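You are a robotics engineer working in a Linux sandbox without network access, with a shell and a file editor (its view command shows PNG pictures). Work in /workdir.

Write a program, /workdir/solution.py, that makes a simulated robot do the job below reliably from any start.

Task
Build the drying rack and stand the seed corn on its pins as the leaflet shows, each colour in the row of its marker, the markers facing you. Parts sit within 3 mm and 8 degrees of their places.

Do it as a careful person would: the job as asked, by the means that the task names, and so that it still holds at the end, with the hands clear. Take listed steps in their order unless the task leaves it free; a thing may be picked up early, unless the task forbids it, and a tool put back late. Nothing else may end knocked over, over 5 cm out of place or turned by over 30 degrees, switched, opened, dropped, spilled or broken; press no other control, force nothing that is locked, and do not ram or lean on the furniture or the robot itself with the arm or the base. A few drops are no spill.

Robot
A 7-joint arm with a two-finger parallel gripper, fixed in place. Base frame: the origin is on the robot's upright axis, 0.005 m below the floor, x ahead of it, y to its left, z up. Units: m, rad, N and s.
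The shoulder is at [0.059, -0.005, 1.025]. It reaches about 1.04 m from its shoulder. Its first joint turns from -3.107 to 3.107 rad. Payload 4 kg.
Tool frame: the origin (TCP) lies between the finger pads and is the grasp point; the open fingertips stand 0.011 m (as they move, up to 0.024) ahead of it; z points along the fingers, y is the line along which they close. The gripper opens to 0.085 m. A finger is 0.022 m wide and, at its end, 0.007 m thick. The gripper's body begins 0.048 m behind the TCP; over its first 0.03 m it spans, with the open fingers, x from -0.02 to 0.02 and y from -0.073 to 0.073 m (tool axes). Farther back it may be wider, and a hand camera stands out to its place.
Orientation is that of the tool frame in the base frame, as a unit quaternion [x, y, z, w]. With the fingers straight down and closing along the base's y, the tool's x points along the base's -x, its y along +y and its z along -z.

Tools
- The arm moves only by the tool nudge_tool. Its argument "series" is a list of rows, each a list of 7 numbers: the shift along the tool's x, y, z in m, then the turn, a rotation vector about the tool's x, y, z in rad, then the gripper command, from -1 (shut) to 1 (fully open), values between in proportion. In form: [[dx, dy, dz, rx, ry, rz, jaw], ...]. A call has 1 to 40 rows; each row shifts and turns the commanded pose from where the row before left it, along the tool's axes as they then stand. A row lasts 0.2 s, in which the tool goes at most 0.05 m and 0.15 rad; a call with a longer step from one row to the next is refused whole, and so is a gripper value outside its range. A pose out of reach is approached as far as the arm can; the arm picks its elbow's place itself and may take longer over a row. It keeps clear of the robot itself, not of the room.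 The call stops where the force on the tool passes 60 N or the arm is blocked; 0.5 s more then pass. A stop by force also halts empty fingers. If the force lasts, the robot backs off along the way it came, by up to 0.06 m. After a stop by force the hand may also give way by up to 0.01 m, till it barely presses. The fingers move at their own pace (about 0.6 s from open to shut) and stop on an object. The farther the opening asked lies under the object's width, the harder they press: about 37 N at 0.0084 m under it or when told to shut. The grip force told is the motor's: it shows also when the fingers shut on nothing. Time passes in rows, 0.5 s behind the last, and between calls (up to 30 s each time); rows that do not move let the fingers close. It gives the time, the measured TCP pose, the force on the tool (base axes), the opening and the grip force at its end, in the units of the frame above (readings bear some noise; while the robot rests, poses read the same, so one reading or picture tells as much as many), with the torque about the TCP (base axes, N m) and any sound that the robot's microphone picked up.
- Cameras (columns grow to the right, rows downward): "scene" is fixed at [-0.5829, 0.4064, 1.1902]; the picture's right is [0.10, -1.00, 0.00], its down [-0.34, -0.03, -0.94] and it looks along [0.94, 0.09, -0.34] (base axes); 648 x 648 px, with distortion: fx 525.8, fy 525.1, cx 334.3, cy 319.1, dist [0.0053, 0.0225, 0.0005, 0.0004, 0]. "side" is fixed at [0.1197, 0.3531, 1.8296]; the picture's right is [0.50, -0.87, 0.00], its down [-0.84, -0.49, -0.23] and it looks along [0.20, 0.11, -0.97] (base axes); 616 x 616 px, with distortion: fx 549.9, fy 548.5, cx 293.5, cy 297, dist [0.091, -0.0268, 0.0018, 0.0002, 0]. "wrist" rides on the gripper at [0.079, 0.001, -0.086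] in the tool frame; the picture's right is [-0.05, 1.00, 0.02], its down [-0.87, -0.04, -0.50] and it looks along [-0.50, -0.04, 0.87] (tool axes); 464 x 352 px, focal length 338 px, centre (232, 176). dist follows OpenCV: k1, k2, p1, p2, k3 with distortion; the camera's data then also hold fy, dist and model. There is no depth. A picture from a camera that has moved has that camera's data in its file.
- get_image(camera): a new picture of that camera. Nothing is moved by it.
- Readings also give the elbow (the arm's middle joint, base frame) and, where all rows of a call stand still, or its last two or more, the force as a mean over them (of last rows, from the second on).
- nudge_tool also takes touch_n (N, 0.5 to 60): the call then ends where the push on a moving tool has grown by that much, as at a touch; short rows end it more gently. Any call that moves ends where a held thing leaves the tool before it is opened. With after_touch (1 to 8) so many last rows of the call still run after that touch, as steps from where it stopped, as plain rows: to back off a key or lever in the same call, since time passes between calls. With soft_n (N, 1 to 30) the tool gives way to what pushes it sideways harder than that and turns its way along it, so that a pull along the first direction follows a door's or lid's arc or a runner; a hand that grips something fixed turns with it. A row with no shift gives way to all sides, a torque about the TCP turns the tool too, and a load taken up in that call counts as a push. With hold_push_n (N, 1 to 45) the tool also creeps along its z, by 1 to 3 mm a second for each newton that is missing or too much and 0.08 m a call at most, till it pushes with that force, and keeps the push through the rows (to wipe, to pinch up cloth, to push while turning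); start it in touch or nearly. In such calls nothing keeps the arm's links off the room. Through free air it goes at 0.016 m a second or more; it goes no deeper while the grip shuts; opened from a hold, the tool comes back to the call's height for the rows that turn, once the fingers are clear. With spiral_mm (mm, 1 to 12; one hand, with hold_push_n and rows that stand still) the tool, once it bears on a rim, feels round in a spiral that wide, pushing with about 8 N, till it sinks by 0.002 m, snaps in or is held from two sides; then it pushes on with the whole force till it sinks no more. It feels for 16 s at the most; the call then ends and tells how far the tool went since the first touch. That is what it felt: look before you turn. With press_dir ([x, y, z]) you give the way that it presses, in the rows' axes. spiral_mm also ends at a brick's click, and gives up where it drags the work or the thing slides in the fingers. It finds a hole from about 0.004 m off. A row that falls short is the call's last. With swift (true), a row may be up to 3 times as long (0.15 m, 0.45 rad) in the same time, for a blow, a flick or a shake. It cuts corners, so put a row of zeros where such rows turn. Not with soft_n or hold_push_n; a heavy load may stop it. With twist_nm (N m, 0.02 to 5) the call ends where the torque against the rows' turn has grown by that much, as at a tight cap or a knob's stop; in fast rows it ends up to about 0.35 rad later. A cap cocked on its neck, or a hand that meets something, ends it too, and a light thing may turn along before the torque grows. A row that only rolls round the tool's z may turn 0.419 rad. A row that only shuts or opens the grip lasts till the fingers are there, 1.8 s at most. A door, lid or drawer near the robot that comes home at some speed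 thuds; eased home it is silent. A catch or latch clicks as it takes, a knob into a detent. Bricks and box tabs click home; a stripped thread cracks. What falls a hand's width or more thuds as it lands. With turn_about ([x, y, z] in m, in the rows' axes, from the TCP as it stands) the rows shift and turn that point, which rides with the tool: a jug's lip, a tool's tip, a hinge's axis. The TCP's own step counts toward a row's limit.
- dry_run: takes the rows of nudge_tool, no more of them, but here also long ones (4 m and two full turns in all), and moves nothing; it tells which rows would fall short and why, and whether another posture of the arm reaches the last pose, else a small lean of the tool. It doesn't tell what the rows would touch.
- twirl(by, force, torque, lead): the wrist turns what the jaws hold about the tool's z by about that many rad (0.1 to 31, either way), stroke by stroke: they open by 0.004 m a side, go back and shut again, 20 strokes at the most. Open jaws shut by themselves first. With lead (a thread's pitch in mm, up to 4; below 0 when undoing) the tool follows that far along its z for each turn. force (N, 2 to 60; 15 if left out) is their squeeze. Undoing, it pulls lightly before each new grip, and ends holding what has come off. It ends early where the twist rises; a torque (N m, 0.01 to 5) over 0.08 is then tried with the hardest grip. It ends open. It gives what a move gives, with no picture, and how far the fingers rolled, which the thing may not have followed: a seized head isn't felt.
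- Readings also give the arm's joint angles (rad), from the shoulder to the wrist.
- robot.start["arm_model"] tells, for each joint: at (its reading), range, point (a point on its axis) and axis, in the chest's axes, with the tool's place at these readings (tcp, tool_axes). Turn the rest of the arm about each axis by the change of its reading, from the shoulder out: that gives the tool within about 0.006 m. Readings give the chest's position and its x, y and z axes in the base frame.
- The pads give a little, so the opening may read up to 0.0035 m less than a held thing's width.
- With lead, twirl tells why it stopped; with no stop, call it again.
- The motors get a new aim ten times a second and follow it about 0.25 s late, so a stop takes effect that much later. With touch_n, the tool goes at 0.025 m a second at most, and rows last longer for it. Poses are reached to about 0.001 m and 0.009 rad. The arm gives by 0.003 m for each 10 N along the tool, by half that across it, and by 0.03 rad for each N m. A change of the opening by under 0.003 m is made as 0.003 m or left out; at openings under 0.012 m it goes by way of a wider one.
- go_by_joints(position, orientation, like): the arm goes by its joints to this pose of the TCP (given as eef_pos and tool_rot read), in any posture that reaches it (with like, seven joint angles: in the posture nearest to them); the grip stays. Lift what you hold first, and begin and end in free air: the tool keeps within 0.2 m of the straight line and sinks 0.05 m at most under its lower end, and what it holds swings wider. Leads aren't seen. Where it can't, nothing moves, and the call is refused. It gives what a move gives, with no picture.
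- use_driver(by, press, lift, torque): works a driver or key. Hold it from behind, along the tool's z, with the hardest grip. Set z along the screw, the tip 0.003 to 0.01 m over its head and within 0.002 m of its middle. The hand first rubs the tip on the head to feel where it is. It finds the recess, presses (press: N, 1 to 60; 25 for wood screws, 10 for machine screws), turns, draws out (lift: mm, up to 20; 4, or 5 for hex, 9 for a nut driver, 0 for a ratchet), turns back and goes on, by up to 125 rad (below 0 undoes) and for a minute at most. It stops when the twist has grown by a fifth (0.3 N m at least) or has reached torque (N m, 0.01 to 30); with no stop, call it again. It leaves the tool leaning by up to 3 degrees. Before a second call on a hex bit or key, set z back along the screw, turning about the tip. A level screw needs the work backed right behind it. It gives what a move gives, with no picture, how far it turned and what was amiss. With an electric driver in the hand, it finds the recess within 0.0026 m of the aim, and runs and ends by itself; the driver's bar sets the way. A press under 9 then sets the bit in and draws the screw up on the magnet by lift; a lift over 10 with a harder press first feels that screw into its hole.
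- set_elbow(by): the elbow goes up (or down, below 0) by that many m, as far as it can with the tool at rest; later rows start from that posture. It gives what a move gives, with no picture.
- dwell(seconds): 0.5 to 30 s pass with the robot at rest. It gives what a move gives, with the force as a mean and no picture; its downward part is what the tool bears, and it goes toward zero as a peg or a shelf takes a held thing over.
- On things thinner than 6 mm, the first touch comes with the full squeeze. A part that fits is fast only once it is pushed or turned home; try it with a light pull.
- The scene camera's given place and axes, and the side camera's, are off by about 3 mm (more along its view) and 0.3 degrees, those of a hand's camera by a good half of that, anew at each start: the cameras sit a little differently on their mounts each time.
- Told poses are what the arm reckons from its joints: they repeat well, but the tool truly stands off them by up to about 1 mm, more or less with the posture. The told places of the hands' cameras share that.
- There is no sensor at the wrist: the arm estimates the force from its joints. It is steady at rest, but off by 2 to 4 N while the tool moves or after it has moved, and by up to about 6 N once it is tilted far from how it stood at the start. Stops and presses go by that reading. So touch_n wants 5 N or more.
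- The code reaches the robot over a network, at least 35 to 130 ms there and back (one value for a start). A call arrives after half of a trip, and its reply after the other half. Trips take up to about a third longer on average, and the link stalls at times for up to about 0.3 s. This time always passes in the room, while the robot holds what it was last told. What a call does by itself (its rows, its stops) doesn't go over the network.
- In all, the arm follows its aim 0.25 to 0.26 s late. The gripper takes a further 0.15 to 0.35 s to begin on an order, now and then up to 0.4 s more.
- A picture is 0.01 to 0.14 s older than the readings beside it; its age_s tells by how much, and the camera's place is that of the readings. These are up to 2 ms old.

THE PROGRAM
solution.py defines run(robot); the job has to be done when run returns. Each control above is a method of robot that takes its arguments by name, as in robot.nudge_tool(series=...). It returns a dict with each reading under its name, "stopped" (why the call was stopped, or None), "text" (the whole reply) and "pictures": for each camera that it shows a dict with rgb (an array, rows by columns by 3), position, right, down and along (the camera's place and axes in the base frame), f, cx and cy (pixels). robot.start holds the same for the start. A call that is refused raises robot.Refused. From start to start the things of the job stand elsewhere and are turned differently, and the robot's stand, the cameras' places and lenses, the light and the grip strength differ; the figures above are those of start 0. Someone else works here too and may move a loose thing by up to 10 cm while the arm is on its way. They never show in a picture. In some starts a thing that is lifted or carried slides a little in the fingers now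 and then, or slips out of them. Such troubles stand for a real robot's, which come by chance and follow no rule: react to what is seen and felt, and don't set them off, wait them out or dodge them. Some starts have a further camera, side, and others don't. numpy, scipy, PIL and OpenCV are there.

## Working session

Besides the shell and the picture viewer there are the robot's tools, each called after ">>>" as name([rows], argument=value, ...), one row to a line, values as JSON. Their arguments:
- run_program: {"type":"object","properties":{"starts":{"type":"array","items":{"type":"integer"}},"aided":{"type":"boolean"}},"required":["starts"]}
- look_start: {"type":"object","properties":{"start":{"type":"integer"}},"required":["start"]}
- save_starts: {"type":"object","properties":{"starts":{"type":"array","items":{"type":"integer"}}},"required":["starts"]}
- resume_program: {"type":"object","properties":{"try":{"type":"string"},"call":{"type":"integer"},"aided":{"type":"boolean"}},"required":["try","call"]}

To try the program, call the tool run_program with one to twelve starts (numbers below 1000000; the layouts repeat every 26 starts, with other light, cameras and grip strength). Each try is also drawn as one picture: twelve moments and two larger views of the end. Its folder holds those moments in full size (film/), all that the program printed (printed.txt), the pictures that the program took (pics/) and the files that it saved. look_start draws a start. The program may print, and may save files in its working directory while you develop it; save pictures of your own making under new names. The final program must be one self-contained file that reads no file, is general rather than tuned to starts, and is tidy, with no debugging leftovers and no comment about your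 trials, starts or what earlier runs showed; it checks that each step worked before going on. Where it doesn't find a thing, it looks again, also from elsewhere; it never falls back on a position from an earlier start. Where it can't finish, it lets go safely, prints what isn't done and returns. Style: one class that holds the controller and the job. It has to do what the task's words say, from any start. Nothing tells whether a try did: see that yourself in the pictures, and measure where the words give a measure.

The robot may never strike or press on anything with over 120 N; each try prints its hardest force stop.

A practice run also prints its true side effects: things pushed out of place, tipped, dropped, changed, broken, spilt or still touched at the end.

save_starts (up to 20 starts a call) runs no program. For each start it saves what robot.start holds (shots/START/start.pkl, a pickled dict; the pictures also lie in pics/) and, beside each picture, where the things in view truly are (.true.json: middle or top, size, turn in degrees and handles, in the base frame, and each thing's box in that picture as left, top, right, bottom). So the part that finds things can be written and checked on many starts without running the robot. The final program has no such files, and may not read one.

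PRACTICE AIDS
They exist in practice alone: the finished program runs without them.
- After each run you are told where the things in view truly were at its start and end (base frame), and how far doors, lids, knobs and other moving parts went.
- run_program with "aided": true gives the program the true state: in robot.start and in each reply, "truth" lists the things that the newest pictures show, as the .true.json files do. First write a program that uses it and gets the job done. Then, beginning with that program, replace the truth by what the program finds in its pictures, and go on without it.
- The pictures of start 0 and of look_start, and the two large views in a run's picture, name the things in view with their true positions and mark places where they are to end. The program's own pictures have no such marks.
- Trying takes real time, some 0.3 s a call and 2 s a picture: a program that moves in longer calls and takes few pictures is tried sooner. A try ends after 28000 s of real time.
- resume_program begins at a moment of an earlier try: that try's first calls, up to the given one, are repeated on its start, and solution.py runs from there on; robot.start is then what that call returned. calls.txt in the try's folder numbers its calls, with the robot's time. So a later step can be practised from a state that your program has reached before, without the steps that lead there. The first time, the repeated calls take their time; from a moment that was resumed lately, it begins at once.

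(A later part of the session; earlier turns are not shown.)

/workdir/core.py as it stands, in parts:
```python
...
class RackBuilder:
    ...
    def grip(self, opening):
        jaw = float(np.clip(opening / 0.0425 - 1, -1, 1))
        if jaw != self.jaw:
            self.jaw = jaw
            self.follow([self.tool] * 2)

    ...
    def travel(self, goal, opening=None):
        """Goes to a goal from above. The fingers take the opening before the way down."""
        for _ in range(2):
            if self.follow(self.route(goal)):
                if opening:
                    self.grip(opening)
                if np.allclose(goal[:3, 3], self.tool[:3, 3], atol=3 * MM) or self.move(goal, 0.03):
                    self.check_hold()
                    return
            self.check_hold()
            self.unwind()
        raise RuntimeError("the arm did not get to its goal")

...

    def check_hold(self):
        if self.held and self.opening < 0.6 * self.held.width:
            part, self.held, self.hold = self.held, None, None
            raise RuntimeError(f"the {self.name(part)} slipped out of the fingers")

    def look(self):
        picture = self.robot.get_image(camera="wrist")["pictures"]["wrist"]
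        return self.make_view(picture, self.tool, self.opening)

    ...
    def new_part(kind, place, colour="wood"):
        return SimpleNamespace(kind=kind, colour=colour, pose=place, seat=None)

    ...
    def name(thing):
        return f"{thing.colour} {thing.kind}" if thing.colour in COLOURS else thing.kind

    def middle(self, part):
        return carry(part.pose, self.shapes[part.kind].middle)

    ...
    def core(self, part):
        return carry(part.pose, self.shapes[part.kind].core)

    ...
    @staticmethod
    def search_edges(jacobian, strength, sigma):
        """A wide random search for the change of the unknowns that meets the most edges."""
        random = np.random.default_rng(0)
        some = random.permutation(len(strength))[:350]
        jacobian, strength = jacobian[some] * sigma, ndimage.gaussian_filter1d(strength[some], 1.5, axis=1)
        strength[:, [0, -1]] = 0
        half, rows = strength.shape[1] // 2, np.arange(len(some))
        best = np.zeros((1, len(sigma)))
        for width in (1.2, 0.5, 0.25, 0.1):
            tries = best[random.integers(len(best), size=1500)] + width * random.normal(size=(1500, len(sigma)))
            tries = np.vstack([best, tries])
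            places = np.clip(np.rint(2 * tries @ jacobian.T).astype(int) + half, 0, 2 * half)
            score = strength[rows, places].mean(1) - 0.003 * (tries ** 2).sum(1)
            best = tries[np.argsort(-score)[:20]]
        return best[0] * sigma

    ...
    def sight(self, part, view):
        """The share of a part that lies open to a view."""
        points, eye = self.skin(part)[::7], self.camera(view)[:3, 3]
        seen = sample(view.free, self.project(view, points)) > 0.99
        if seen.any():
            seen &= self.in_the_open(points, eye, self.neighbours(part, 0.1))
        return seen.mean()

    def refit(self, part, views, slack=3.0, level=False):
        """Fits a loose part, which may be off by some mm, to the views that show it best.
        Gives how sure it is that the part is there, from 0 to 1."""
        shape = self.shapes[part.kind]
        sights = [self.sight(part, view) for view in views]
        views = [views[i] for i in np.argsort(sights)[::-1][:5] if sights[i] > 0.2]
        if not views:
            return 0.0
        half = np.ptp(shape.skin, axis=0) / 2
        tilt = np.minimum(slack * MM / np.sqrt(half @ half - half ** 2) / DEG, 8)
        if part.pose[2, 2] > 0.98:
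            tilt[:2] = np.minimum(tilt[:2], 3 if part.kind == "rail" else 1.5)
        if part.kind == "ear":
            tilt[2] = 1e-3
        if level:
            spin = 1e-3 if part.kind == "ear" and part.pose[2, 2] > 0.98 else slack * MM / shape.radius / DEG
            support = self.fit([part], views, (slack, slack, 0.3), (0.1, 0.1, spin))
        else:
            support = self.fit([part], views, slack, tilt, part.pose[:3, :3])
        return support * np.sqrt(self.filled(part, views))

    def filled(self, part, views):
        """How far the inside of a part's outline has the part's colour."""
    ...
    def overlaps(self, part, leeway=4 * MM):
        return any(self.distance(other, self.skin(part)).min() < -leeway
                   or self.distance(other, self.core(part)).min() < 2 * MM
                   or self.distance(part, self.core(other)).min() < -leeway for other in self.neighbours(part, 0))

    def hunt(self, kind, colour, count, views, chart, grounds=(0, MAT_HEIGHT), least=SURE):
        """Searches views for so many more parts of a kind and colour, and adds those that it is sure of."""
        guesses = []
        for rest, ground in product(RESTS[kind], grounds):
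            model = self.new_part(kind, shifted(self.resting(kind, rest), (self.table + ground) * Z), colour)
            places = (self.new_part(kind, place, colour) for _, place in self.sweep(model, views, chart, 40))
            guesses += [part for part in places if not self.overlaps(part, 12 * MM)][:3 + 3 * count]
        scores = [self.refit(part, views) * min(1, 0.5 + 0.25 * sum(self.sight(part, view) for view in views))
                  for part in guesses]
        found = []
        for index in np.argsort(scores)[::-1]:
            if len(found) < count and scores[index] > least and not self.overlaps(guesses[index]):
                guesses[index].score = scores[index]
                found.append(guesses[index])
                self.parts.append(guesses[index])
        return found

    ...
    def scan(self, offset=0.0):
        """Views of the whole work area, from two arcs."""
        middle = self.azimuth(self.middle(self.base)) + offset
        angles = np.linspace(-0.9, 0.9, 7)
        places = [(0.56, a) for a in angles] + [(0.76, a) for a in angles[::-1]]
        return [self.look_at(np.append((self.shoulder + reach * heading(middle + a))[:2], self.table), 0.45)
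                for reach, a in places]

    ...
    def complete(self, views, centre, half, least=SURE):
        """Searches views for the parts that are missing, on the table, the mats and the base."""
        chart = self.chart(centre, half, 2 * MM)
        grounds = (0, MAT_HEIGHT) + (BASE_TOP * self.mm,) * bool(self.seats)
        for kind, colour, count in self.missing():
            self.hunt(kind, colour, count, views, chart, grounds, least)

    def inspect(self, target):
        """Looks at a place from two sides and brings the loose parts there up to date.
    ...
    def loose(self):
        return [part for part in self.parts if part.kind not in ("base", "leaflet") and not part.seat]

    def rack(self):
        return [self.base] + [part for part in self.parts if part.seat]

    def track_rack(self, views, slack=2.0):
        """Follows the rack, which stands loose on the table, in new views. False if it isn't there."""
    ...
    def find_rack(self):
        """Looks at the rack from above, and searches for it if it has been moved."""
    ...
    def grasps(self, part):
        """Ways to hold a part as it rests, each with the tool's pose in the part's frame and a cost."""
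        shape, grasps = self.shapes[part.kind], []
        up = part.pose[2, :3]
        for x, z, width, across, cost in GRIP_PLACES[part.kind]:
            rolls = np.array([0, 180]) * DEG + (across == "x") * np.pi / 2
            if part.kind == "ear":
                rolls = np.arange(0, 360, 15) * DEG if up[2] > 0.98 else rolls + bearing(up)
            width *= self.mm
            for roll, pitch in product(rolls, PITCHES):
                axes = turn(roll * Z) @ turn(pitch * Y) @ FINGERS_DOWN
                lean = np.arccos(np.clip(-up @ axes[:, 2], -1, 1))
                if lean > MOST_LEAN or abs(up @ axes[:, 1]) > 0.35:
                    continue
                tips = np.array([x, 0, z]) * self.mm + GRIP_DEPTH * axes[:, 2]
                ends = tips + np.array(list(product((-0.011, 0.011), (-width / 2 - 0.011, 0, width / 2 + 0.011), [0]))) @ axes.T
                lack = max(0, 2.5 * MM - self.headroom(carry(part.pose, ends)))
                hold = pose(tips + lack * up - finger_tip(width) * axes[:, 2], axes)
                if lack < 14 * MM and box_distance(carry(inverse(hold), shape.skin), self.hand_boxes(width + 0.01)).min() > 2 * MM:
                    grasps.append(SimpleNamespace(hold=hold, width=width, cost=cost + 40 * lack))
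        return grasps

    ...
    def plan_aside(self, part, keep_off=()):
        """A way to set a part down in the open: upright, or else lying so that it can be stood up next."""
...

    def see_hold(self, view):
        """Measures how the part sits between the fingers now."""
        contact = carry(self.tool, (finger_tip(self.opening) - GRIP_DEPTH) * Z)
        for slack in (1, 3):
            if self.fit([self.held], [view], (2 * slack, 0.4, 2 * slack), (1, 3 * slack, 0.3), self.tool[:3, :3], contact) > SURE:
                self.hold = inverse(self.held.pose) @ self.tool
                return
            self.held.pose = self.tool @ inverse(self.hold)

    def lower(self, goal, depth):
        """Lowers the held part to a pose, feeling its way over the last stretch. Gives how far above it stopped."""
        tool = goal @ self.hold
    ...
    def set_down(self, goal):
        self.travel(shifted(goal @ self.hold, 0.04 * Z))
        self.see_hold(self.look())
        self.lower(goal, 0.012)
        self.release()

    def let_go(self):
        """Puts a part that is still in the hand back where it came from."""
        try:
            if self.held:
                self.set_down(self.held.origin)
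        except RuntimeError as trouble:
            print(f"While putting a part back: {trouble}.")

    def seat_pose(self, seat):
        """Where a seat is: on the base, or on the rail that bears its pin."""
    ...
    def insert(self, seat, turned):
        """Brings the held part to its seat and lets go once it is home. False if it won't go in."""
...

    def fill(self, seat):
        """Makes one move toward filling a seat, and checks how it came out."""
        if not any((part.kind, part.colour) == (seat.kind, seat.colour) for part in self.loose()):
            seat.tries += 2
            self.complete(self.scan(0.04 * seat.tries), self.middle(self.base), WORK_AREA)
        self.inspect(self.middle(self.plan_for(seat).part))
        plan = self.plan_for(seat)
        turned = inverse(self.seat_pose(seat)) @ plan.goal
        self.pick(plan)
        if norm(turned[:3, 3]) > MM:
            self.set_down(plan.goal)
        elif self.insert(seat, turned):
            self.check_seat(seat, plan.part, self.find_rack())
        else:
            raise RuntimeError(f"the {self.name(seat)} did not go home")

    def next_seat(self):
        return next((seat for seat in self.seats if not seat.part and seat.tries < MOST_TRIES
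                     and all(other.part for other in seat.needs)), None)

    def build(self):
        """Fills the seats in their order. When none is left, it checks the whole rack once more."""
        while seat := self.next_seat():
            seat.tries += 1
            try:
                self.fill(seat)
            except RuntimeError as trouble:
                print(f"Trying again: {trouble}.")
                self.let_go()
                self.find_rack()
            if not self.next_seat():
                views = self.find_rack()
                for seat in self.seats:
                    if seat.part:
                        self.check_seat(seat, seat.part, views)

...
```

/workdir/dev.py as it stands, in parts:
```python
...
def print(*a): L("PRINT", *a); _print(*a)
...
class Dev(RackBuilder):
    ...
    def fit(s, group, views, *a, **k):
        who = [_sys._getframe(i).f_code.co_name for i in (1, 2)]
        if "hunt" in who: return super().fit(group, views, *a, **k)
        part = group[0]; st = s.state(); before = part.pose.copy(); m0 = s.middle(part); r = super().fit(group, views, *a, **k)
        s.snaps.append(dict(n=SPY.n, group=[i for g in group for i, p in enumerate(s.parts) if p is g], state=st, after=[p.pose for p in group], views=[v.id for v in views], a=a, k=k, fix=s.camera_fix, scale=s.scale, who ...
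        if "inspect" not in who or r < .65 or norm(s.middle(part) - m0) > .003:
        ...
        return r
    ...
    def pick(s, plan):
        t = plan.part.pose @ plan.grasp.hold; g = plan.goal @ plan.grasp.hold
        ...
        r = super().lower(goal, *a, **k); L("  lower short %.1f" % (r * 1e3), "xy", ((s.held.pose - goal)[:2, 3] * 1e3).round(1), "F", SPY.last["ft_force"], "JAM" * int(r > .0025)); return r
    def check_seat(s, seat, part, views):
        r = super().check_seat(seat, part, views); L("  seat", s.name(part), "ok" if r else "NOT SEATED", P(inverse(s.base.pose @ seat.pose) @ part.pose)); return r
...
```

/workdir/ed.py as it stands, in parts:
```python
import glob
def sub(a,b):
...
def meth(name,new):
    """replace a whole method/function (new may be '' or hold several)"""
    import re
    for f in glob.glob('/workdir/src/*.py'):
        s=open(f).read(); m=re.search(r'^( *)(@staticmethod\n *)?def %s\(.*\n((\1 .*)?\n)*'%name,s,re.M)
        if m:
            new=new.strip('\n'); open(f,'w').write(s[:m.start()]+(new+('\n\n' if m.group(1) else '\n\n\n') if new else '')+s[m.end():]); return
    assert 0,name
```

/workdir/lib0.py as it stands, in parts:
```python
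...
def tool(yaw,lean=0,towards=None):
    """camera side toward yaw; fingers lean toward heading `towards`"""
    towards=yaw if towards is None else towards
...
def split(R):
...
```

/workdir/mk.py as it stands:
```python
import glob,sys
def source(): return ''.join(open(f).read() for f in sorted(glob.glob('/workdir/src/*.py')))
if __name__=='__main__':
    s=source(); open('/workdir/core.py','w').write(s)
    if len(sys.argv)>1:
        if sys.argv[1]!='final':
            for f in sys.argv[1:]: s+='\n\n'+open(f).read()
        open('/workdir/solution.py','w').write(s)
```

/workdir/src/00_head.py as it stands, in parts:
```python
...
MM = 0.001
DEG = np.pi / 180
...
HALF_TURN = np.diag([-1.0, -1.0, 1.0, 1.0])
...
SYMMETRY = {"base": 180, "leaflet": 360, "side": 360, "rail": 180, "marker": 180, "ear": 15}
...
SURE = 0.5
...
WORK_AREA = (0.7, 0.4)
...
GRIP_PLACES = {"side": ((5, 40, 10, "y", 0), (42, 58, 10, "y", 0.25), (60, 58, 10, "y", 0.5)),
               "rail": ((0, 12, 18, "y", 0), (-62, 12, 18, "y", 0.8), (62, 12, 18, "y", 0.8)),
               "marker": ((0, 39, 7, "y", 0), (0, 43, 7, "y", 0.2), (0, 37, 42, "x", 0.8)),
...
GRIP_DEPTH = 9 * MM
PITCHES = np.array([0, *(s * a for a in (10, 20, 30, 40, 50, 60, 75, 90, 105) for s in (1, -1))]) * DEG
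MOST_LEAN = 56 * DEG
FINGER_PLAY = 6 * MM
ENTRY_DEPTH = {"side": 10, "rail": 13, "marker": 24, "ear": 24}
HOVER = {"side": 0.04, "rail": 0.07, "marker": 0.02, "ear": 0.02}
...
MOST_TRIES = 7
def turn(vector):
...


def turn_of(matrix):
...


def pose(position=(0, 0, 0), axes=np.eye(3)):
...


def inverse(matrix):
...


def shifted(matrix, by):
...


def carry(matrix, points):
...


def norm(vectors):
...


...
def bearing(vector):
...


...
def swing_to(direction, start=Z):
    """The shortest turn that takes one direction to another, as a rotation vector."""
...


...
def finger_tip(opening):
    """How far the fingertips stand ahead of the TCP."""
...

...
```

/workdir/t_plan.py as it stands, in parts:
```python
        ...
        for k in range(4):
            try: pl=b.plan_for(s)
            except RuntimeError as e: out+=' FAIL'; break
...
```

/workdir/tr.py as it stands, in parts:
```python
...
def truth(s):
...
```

View /workdir/v/a.png

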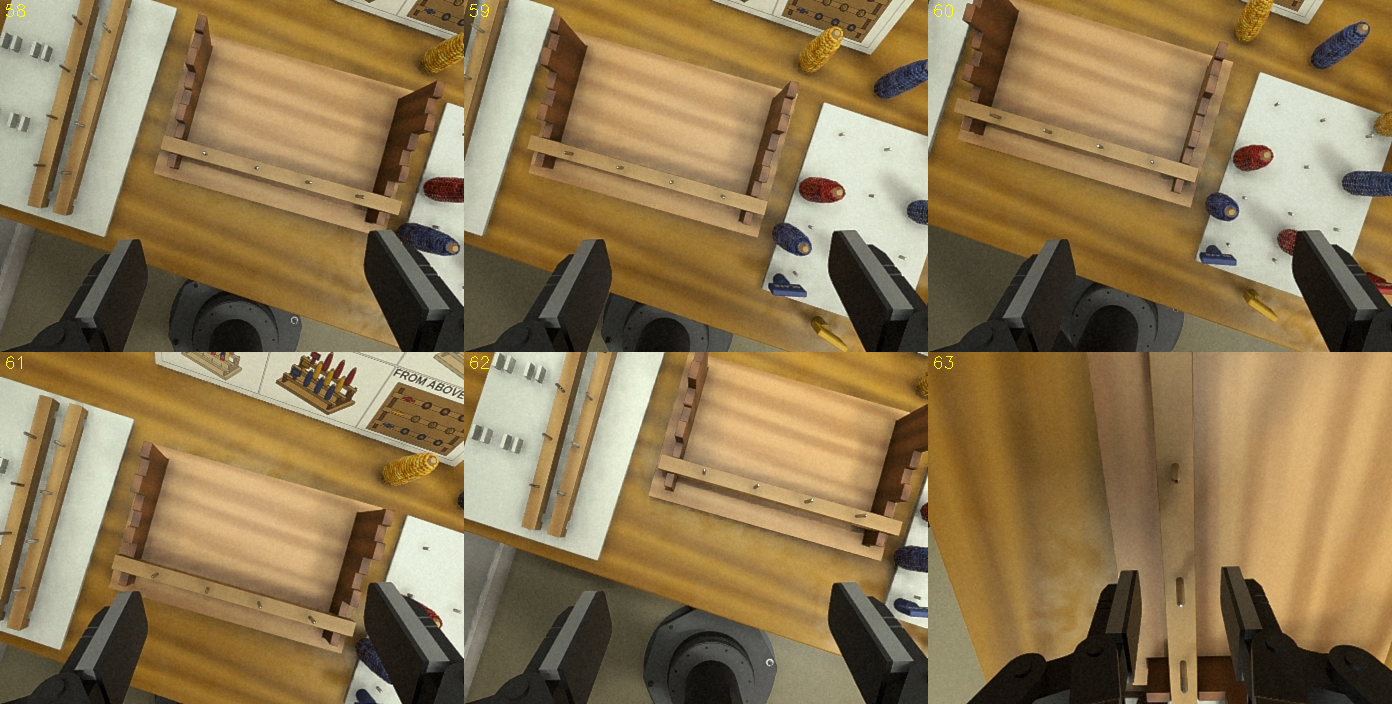

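```bash
cd /workdir && export OMP_NUM_THREADS=1 && python3 - <<'E'
from ed import *
meth('search_edges','''
    @staticmethod
    def search_edges(jacobian, strength, sigma):
        """A wide search, at random and then along each unknown, for the change that meets the most edges."""
        random, count = np.random.default_rng(0), len(sigma)
        some = random.permutation(len(strength))[:350]
        jacobian, strength = jacobian[some] * sigma, ndimage.gaussian_filter1d(strength[some], 1.5, axis=1)
        strength[:, [0, -1]] = 0
        half, rows = strength.shape[1] // 2, np.arange(len(some))
        steps = [width * random.normal(size=(1500, count)) for width in (1.2, 0.5, 0.25, 0.1, 0.05)]
        steps.insert(4, np.kron(np.linspace(-4, 4, 250)[:, None], np.eye(count)))
        best = np.zeros((1, count))
        for step in steps:
            tries = np.vstack([best, best[random.integers(len(best), size=len(step))] + step])
            places = np.clip(np.rint(2 * tries @ jacobian.T).astype(int) + half, 0, 2 * half)
            score = strength[rows, places].mean(1) - 0.003 * (tries ** 2).sum(1)
            best = tries[np.argsort(-score)[:20]]
        return best[0] * sigma
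''')
meth('refit','''
    def refit(self, part, views, slack=3.0, level=False):
        """Fits a part, which may be off by some mm, to the views that show it best; if level, it keeps
        its height and tilt. Gives how sure it is that the part is there, from 0 to 1."""
        shape, upright = self.shapes[part.kind], part.pose[2, 2] > 0.98
        sights = [self.sight(part, view) for view in views]
        views = [views[i] for i in np.argsort(sights)[::-1][:5] if sights[i] > 0.2]
        if not views:
            return 0.0
        shift = slack * np.array([2 if part.colour == "wood" else 1, 1, 1])
        if level:
            spin = 1e-3 if part.kind == "ear" and upright else slack * MM / shape.radius / DEG
            shift[2], tilt, axes = 0.3, (0.1, 0.1, spin), turn(bearing(part.pose[:3, 0]) * Z)
        else:
            half, axes = np.ptp(shape.skin, axis=0) / 2, part.pose[:3, :3]
            tilt = np.minimum(slack * MM / np.sqrt(half @ half - half ** 2) / DEG, 8)
            if upright:
                tilt[:2] = np.minimum(tilt[:2], slack / 2)
            if part.kind == "ear":
                tilt[2] = 1e-3
        return self.fit([part], views, shift, tilt, axes) * np.sqrt(self.filled(part, views))
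''')
sub('''            guesses += [part for part in places if not self.overlaps(part, 12 * MM)][:3 + 3 * count]
''','''            guesses += [part for part in places if not self.overlaps(part, 12 * MM)][:3 + 3 * count]
        guesses += [self.new_part(kind, self.seat_pose(seat), colour) for seat in self.open_seats() if seat.kind == kind]
''')
meth('check_hold','''
    def check_hold(self):
        if self.held and self.opening < 0.6 * self.held.width:
            part, self.held, self.hold = self.held, None, None
            carried = (part.pose - part.origin)[:3, 3] * (1, 1, 0)
            part.pose = part.origin if norm(carried) < 0.02 else shifted(part.pose, (self.table - part.pose[2, 3]) * Z)
            raise RuntimeError(f"the {self.name(part)} slipped out of the fingers")
''')
meth('see_hold','''
    def see_hold(self, view):
        """Measures how the part sits between the fingers now: about as before, or else far from that."""
        contact, fits = carry(self.tool, (finger_tip(self.opening) - GRIP_DEPTH) * Z), [(SURE, self.held.pose)]
        for slack, doubt in ((1, 0), (3, 0.04)):
            self.held.pose = fits[0][1]
            shift, tilt = (2 * slack, 0.4, 2 * slack), (0.7, 3 * slack, 0.3)
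            fits.append((self.fit([self.held], [view], shift, tilt, self.tool[:3, :3], contact) - doubt, self.held.pose))
        self.held.pose = max(fits, key=lambda fit: fit[0])[1]
        self.hold = inverse(self.held.pose) @ self.tool
''')
meth('check_seat','''
    def seat_turns(self, seat):
        """The poses in which a part sits rightly in a seat."""
        return [self.seat_pose(seat) @ pose(axes=turn(yaw * DEG * Z)) for yaw in range(0, 360, SYMMETRY[seat.kind])]

    def check_seat(self, seat, part, views):
        """Notes whether a part sits in a seat, as the views show it."""
        place = max(self.seat_turns(seat), key=lambda place: place[:3, 0] @ part.pose[:3, 0])
        if part.colour == "wood":
            seen = self.fit([part], views, (3, 1.5, 2), (0.3 if part.kind == "rail" else 1, 1, 0.5), place[:3, :3])
            off = self.core(part) - carry(place, self.shapes[part.kind].core)
            sits = norm(off[:, :2]).max() < 2.5 * MM and abs(off[:, 2]).max() < 3.2 * MM
        else:
            seen, off = self.refit(part, views, 3), inverse(place) @ part.pose
            angle = norm(swing_to(off[:3, 2]) if part.kind == "ear" else turn_of(off))
            sits = norm(off[:2, 3]) < 4 * MM and abs(off[2, 3]) < 4.5 * MM and angle < 6 * DEG
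        sits = sits and seen > 0.8 * SURE
        seat.part, part.seat = (part, seat) if sits else (None, None)
        return sits
''')
meth('plan_for','''
    def parts_for(self, seat, within=np.inf):
        """The loose parts that suit a seat, up to some distance from it."""
        return [part for part in self.loose() if (part.kind, part.colour) == (seat.kind, seat.colour)
                and norm((part.pose - self.seat_pose(seat))[:2, 3]) < within]

    def plan_for(self, seat):
        """The best next move toward filling a seat: straight there, or to a place for a better grip."""
        goals = self.seat_turns(seat)
        stages = (lambda part: self.plan(part, goals),
                  lambda part: self.plan(part, [goals[0] @ HALF_TURN]) if part.kind == "side" else self.plan_aside(part),
                  self.plan_room,
                  lambda part: self.plan(part, goals, -4 * MM))
        for stage in stages:
            plans = [plan for plan in map(stage, self.parts_for(seat, 0.03) or self.parts_for(seat)) if plan]
            if plans:
                return min(plans, key=lambda plan: plan.cost)
        raise RuntimeError(f"no {self.name(seat)} is within reach")
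''')
meth('fill','''
    def fill(self, seat):
        """Makes one move toward filling a seat, and checks how it came out."""
        if not self.parts_for(seat):
            seat.tries += 2
            self.complete(self.scan(0.04 * seat.tries), self.middle(self.base), WORK_AREA)
        views = self.inspect(self.middle(self.plan_for(seat).part))
        if self.parts_for(seat, 0.01) and self.track_rack(views):
            if self.check_seat(seat, self.parts_for(seat, 0.02)[0], views):
                return
        plan = self.plan_for(seat)
        turned = inverse(self.seat_pose(seat)) @ plan.goal
        self.pick(plan)
        if norm(turned[:3, 3]) > MM:
            self.set_down(plan.goal)
        elif self.insert(seat, turned):
            self.check_seat(seat, plan.part, self.find_rack())
        else:
            raise RuntimeError(f"the {self.name(seat)} did not go home")
''')
meth('next_seat','''
    def open_seats(self):
        """The empty seats that are ready for their parts."""
        return [seat for seat in self.seats if not seat.part and seat.tries < MOST_TRIES
                and all(other.part for other in seat.needs)]

    def check_rack(self):
        """Looks whether the parts still sit, those that bear others excepted."""
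        views = self.find_rack()
        bearing_seats = [id(needed) for seat in self.seats if seat.part for needed in seat.needs]
        for seat in self.seats:
            if seat.part and id(seat) not in bearing_seats:
                self.check_seat(seat, seat.part, views)
''')
meth('build','''
    def build(self):
        """Fills the seats in their order. After any trouble, and when none is left, it checks the rack."""
        while self.open_seats():
            seat = self.open_seats()[0]
            seat.tries += 1
            try:
                self.fill(seat)
                if self.open_seats():
                    continue
            except RuntimeError as trouble:
                print(f"Trying again: {trouble}.")
                self.let_go()
            self.check_rack()
''')
sub('75, 90, 105) for','75, 90, 105, 120, 135) for')
sub('''                rolls = np.arange(0, 360, 15) * DEG if up[2] > 0.98 else rolls + bearing(up)''','''                rolls = np.arange(0, 360, 15) * DEG + bearing(up) * (up[2] < 0.98)''')
sub("abs(up @ axes[:, 1]) > 0.35","abs(up @ axes[:, 1]) > 0.52")
sub('"rail": ((0, 12, 18, "y", 0), (-62, 12, 18, "y", 0.8), (62, 12, 18, "y", 0.8))','"rail": ((0, 12, 18, "y", 0), (-64, 12, 18, "y", 0.8), (64, 12, 18, "y", 0.8))')
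sub('{"side": 10, "rail": 13, "marker": 24, "ear": 24}','{"side": 10, "rail": 14, "marker": 22, "ear": 22}')
E
python3 mk.py dev.py; cat tr.py; cat > t.py <<'E'
from tr import *
import numpy as np
for s in range(26):
    o=[]
    for t in truth(s):
        r=np.hypot(t['centre'][0]-.06,t['centre'][1])
        if t['tilt']>20 or (r>.8 and 'side' not in t['name']): o.append('%s r%.2f t%d'%(t['name'].split()[-1],r,t['tilt']))
    if o: print(s,o)
E
python3 t.py; timeout 500 python3 t_plan.py
```

```text
import json,glob
def truth(s):
    T={}
    for f in glob.glob(f'shots/{s}/pics/*.true.json'):
        for t in json.load(open(f))['things']:
            T[(t['name'],tuple(t['centre']))]=t
    return sorted(T.values(),key=lambda t:t['name'])
0 ['ear r0.64 t92', 'ear r0.62 t92']
2 ['ear r0.81 t92', 'ear r0.81 t0']
6 ['ear r0.82 t0']
7 ['marker r0.62 t101']
8 ['ear r0.61 t92', 'ear r0.49 t92']
9 ['marker r0.60 t101']
11 ['ear r0.85 t0']
13 ['ear r0.68 t92']
16 ['ear r0.50 t78', 'marker r0.43 t102']
19 ['ear r0.66 t92', 'marker r0.42 t101']
26 turn -76 cost 8 mat 11 [yellow ear -7 1.0]
    s3.2 s1.5> s0.5 r0.6 r0.9 r1.3 m0.1 m0.2 m0.0 e0.0 e0.0 e0.0 e0.0 e0.2 e1.9 e0.0 e0.2 e0.2 10s
28 turn 64 cost 0 mat 13
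    s0.7 s0.3 r0.2 r1.7 r0.0 m0.2 m0.0 m0.0 e0.0 e0.0 e7.8L> e1.9 e0.0 e0.4 e0.2 e0.0 e0.5 e0.9 14s
33 turn -78 cost 4 mat 12
    s1.1 s0.2 r0.2 r2.6 r0.0 m7.6L> m3.3> m0.0 m0.0 m0.0 e0.0 e0.0 e0.0 e0.0 e0.1 e0.2 e0.0 e0.2 e0.5 11s
35 turn -87 cost 17 mat 12 [blue ear -9 1.0]
    s0.9 s0.2 r0.0 r0.0 r0.0 m0.0 m0.2 m7.5L> m3.4> m0.0 e0.0 e0.0 e6.1L> e2.0 e0.0 e0.2 e0.2 e0.0 e0.2 e0.2 15s
```

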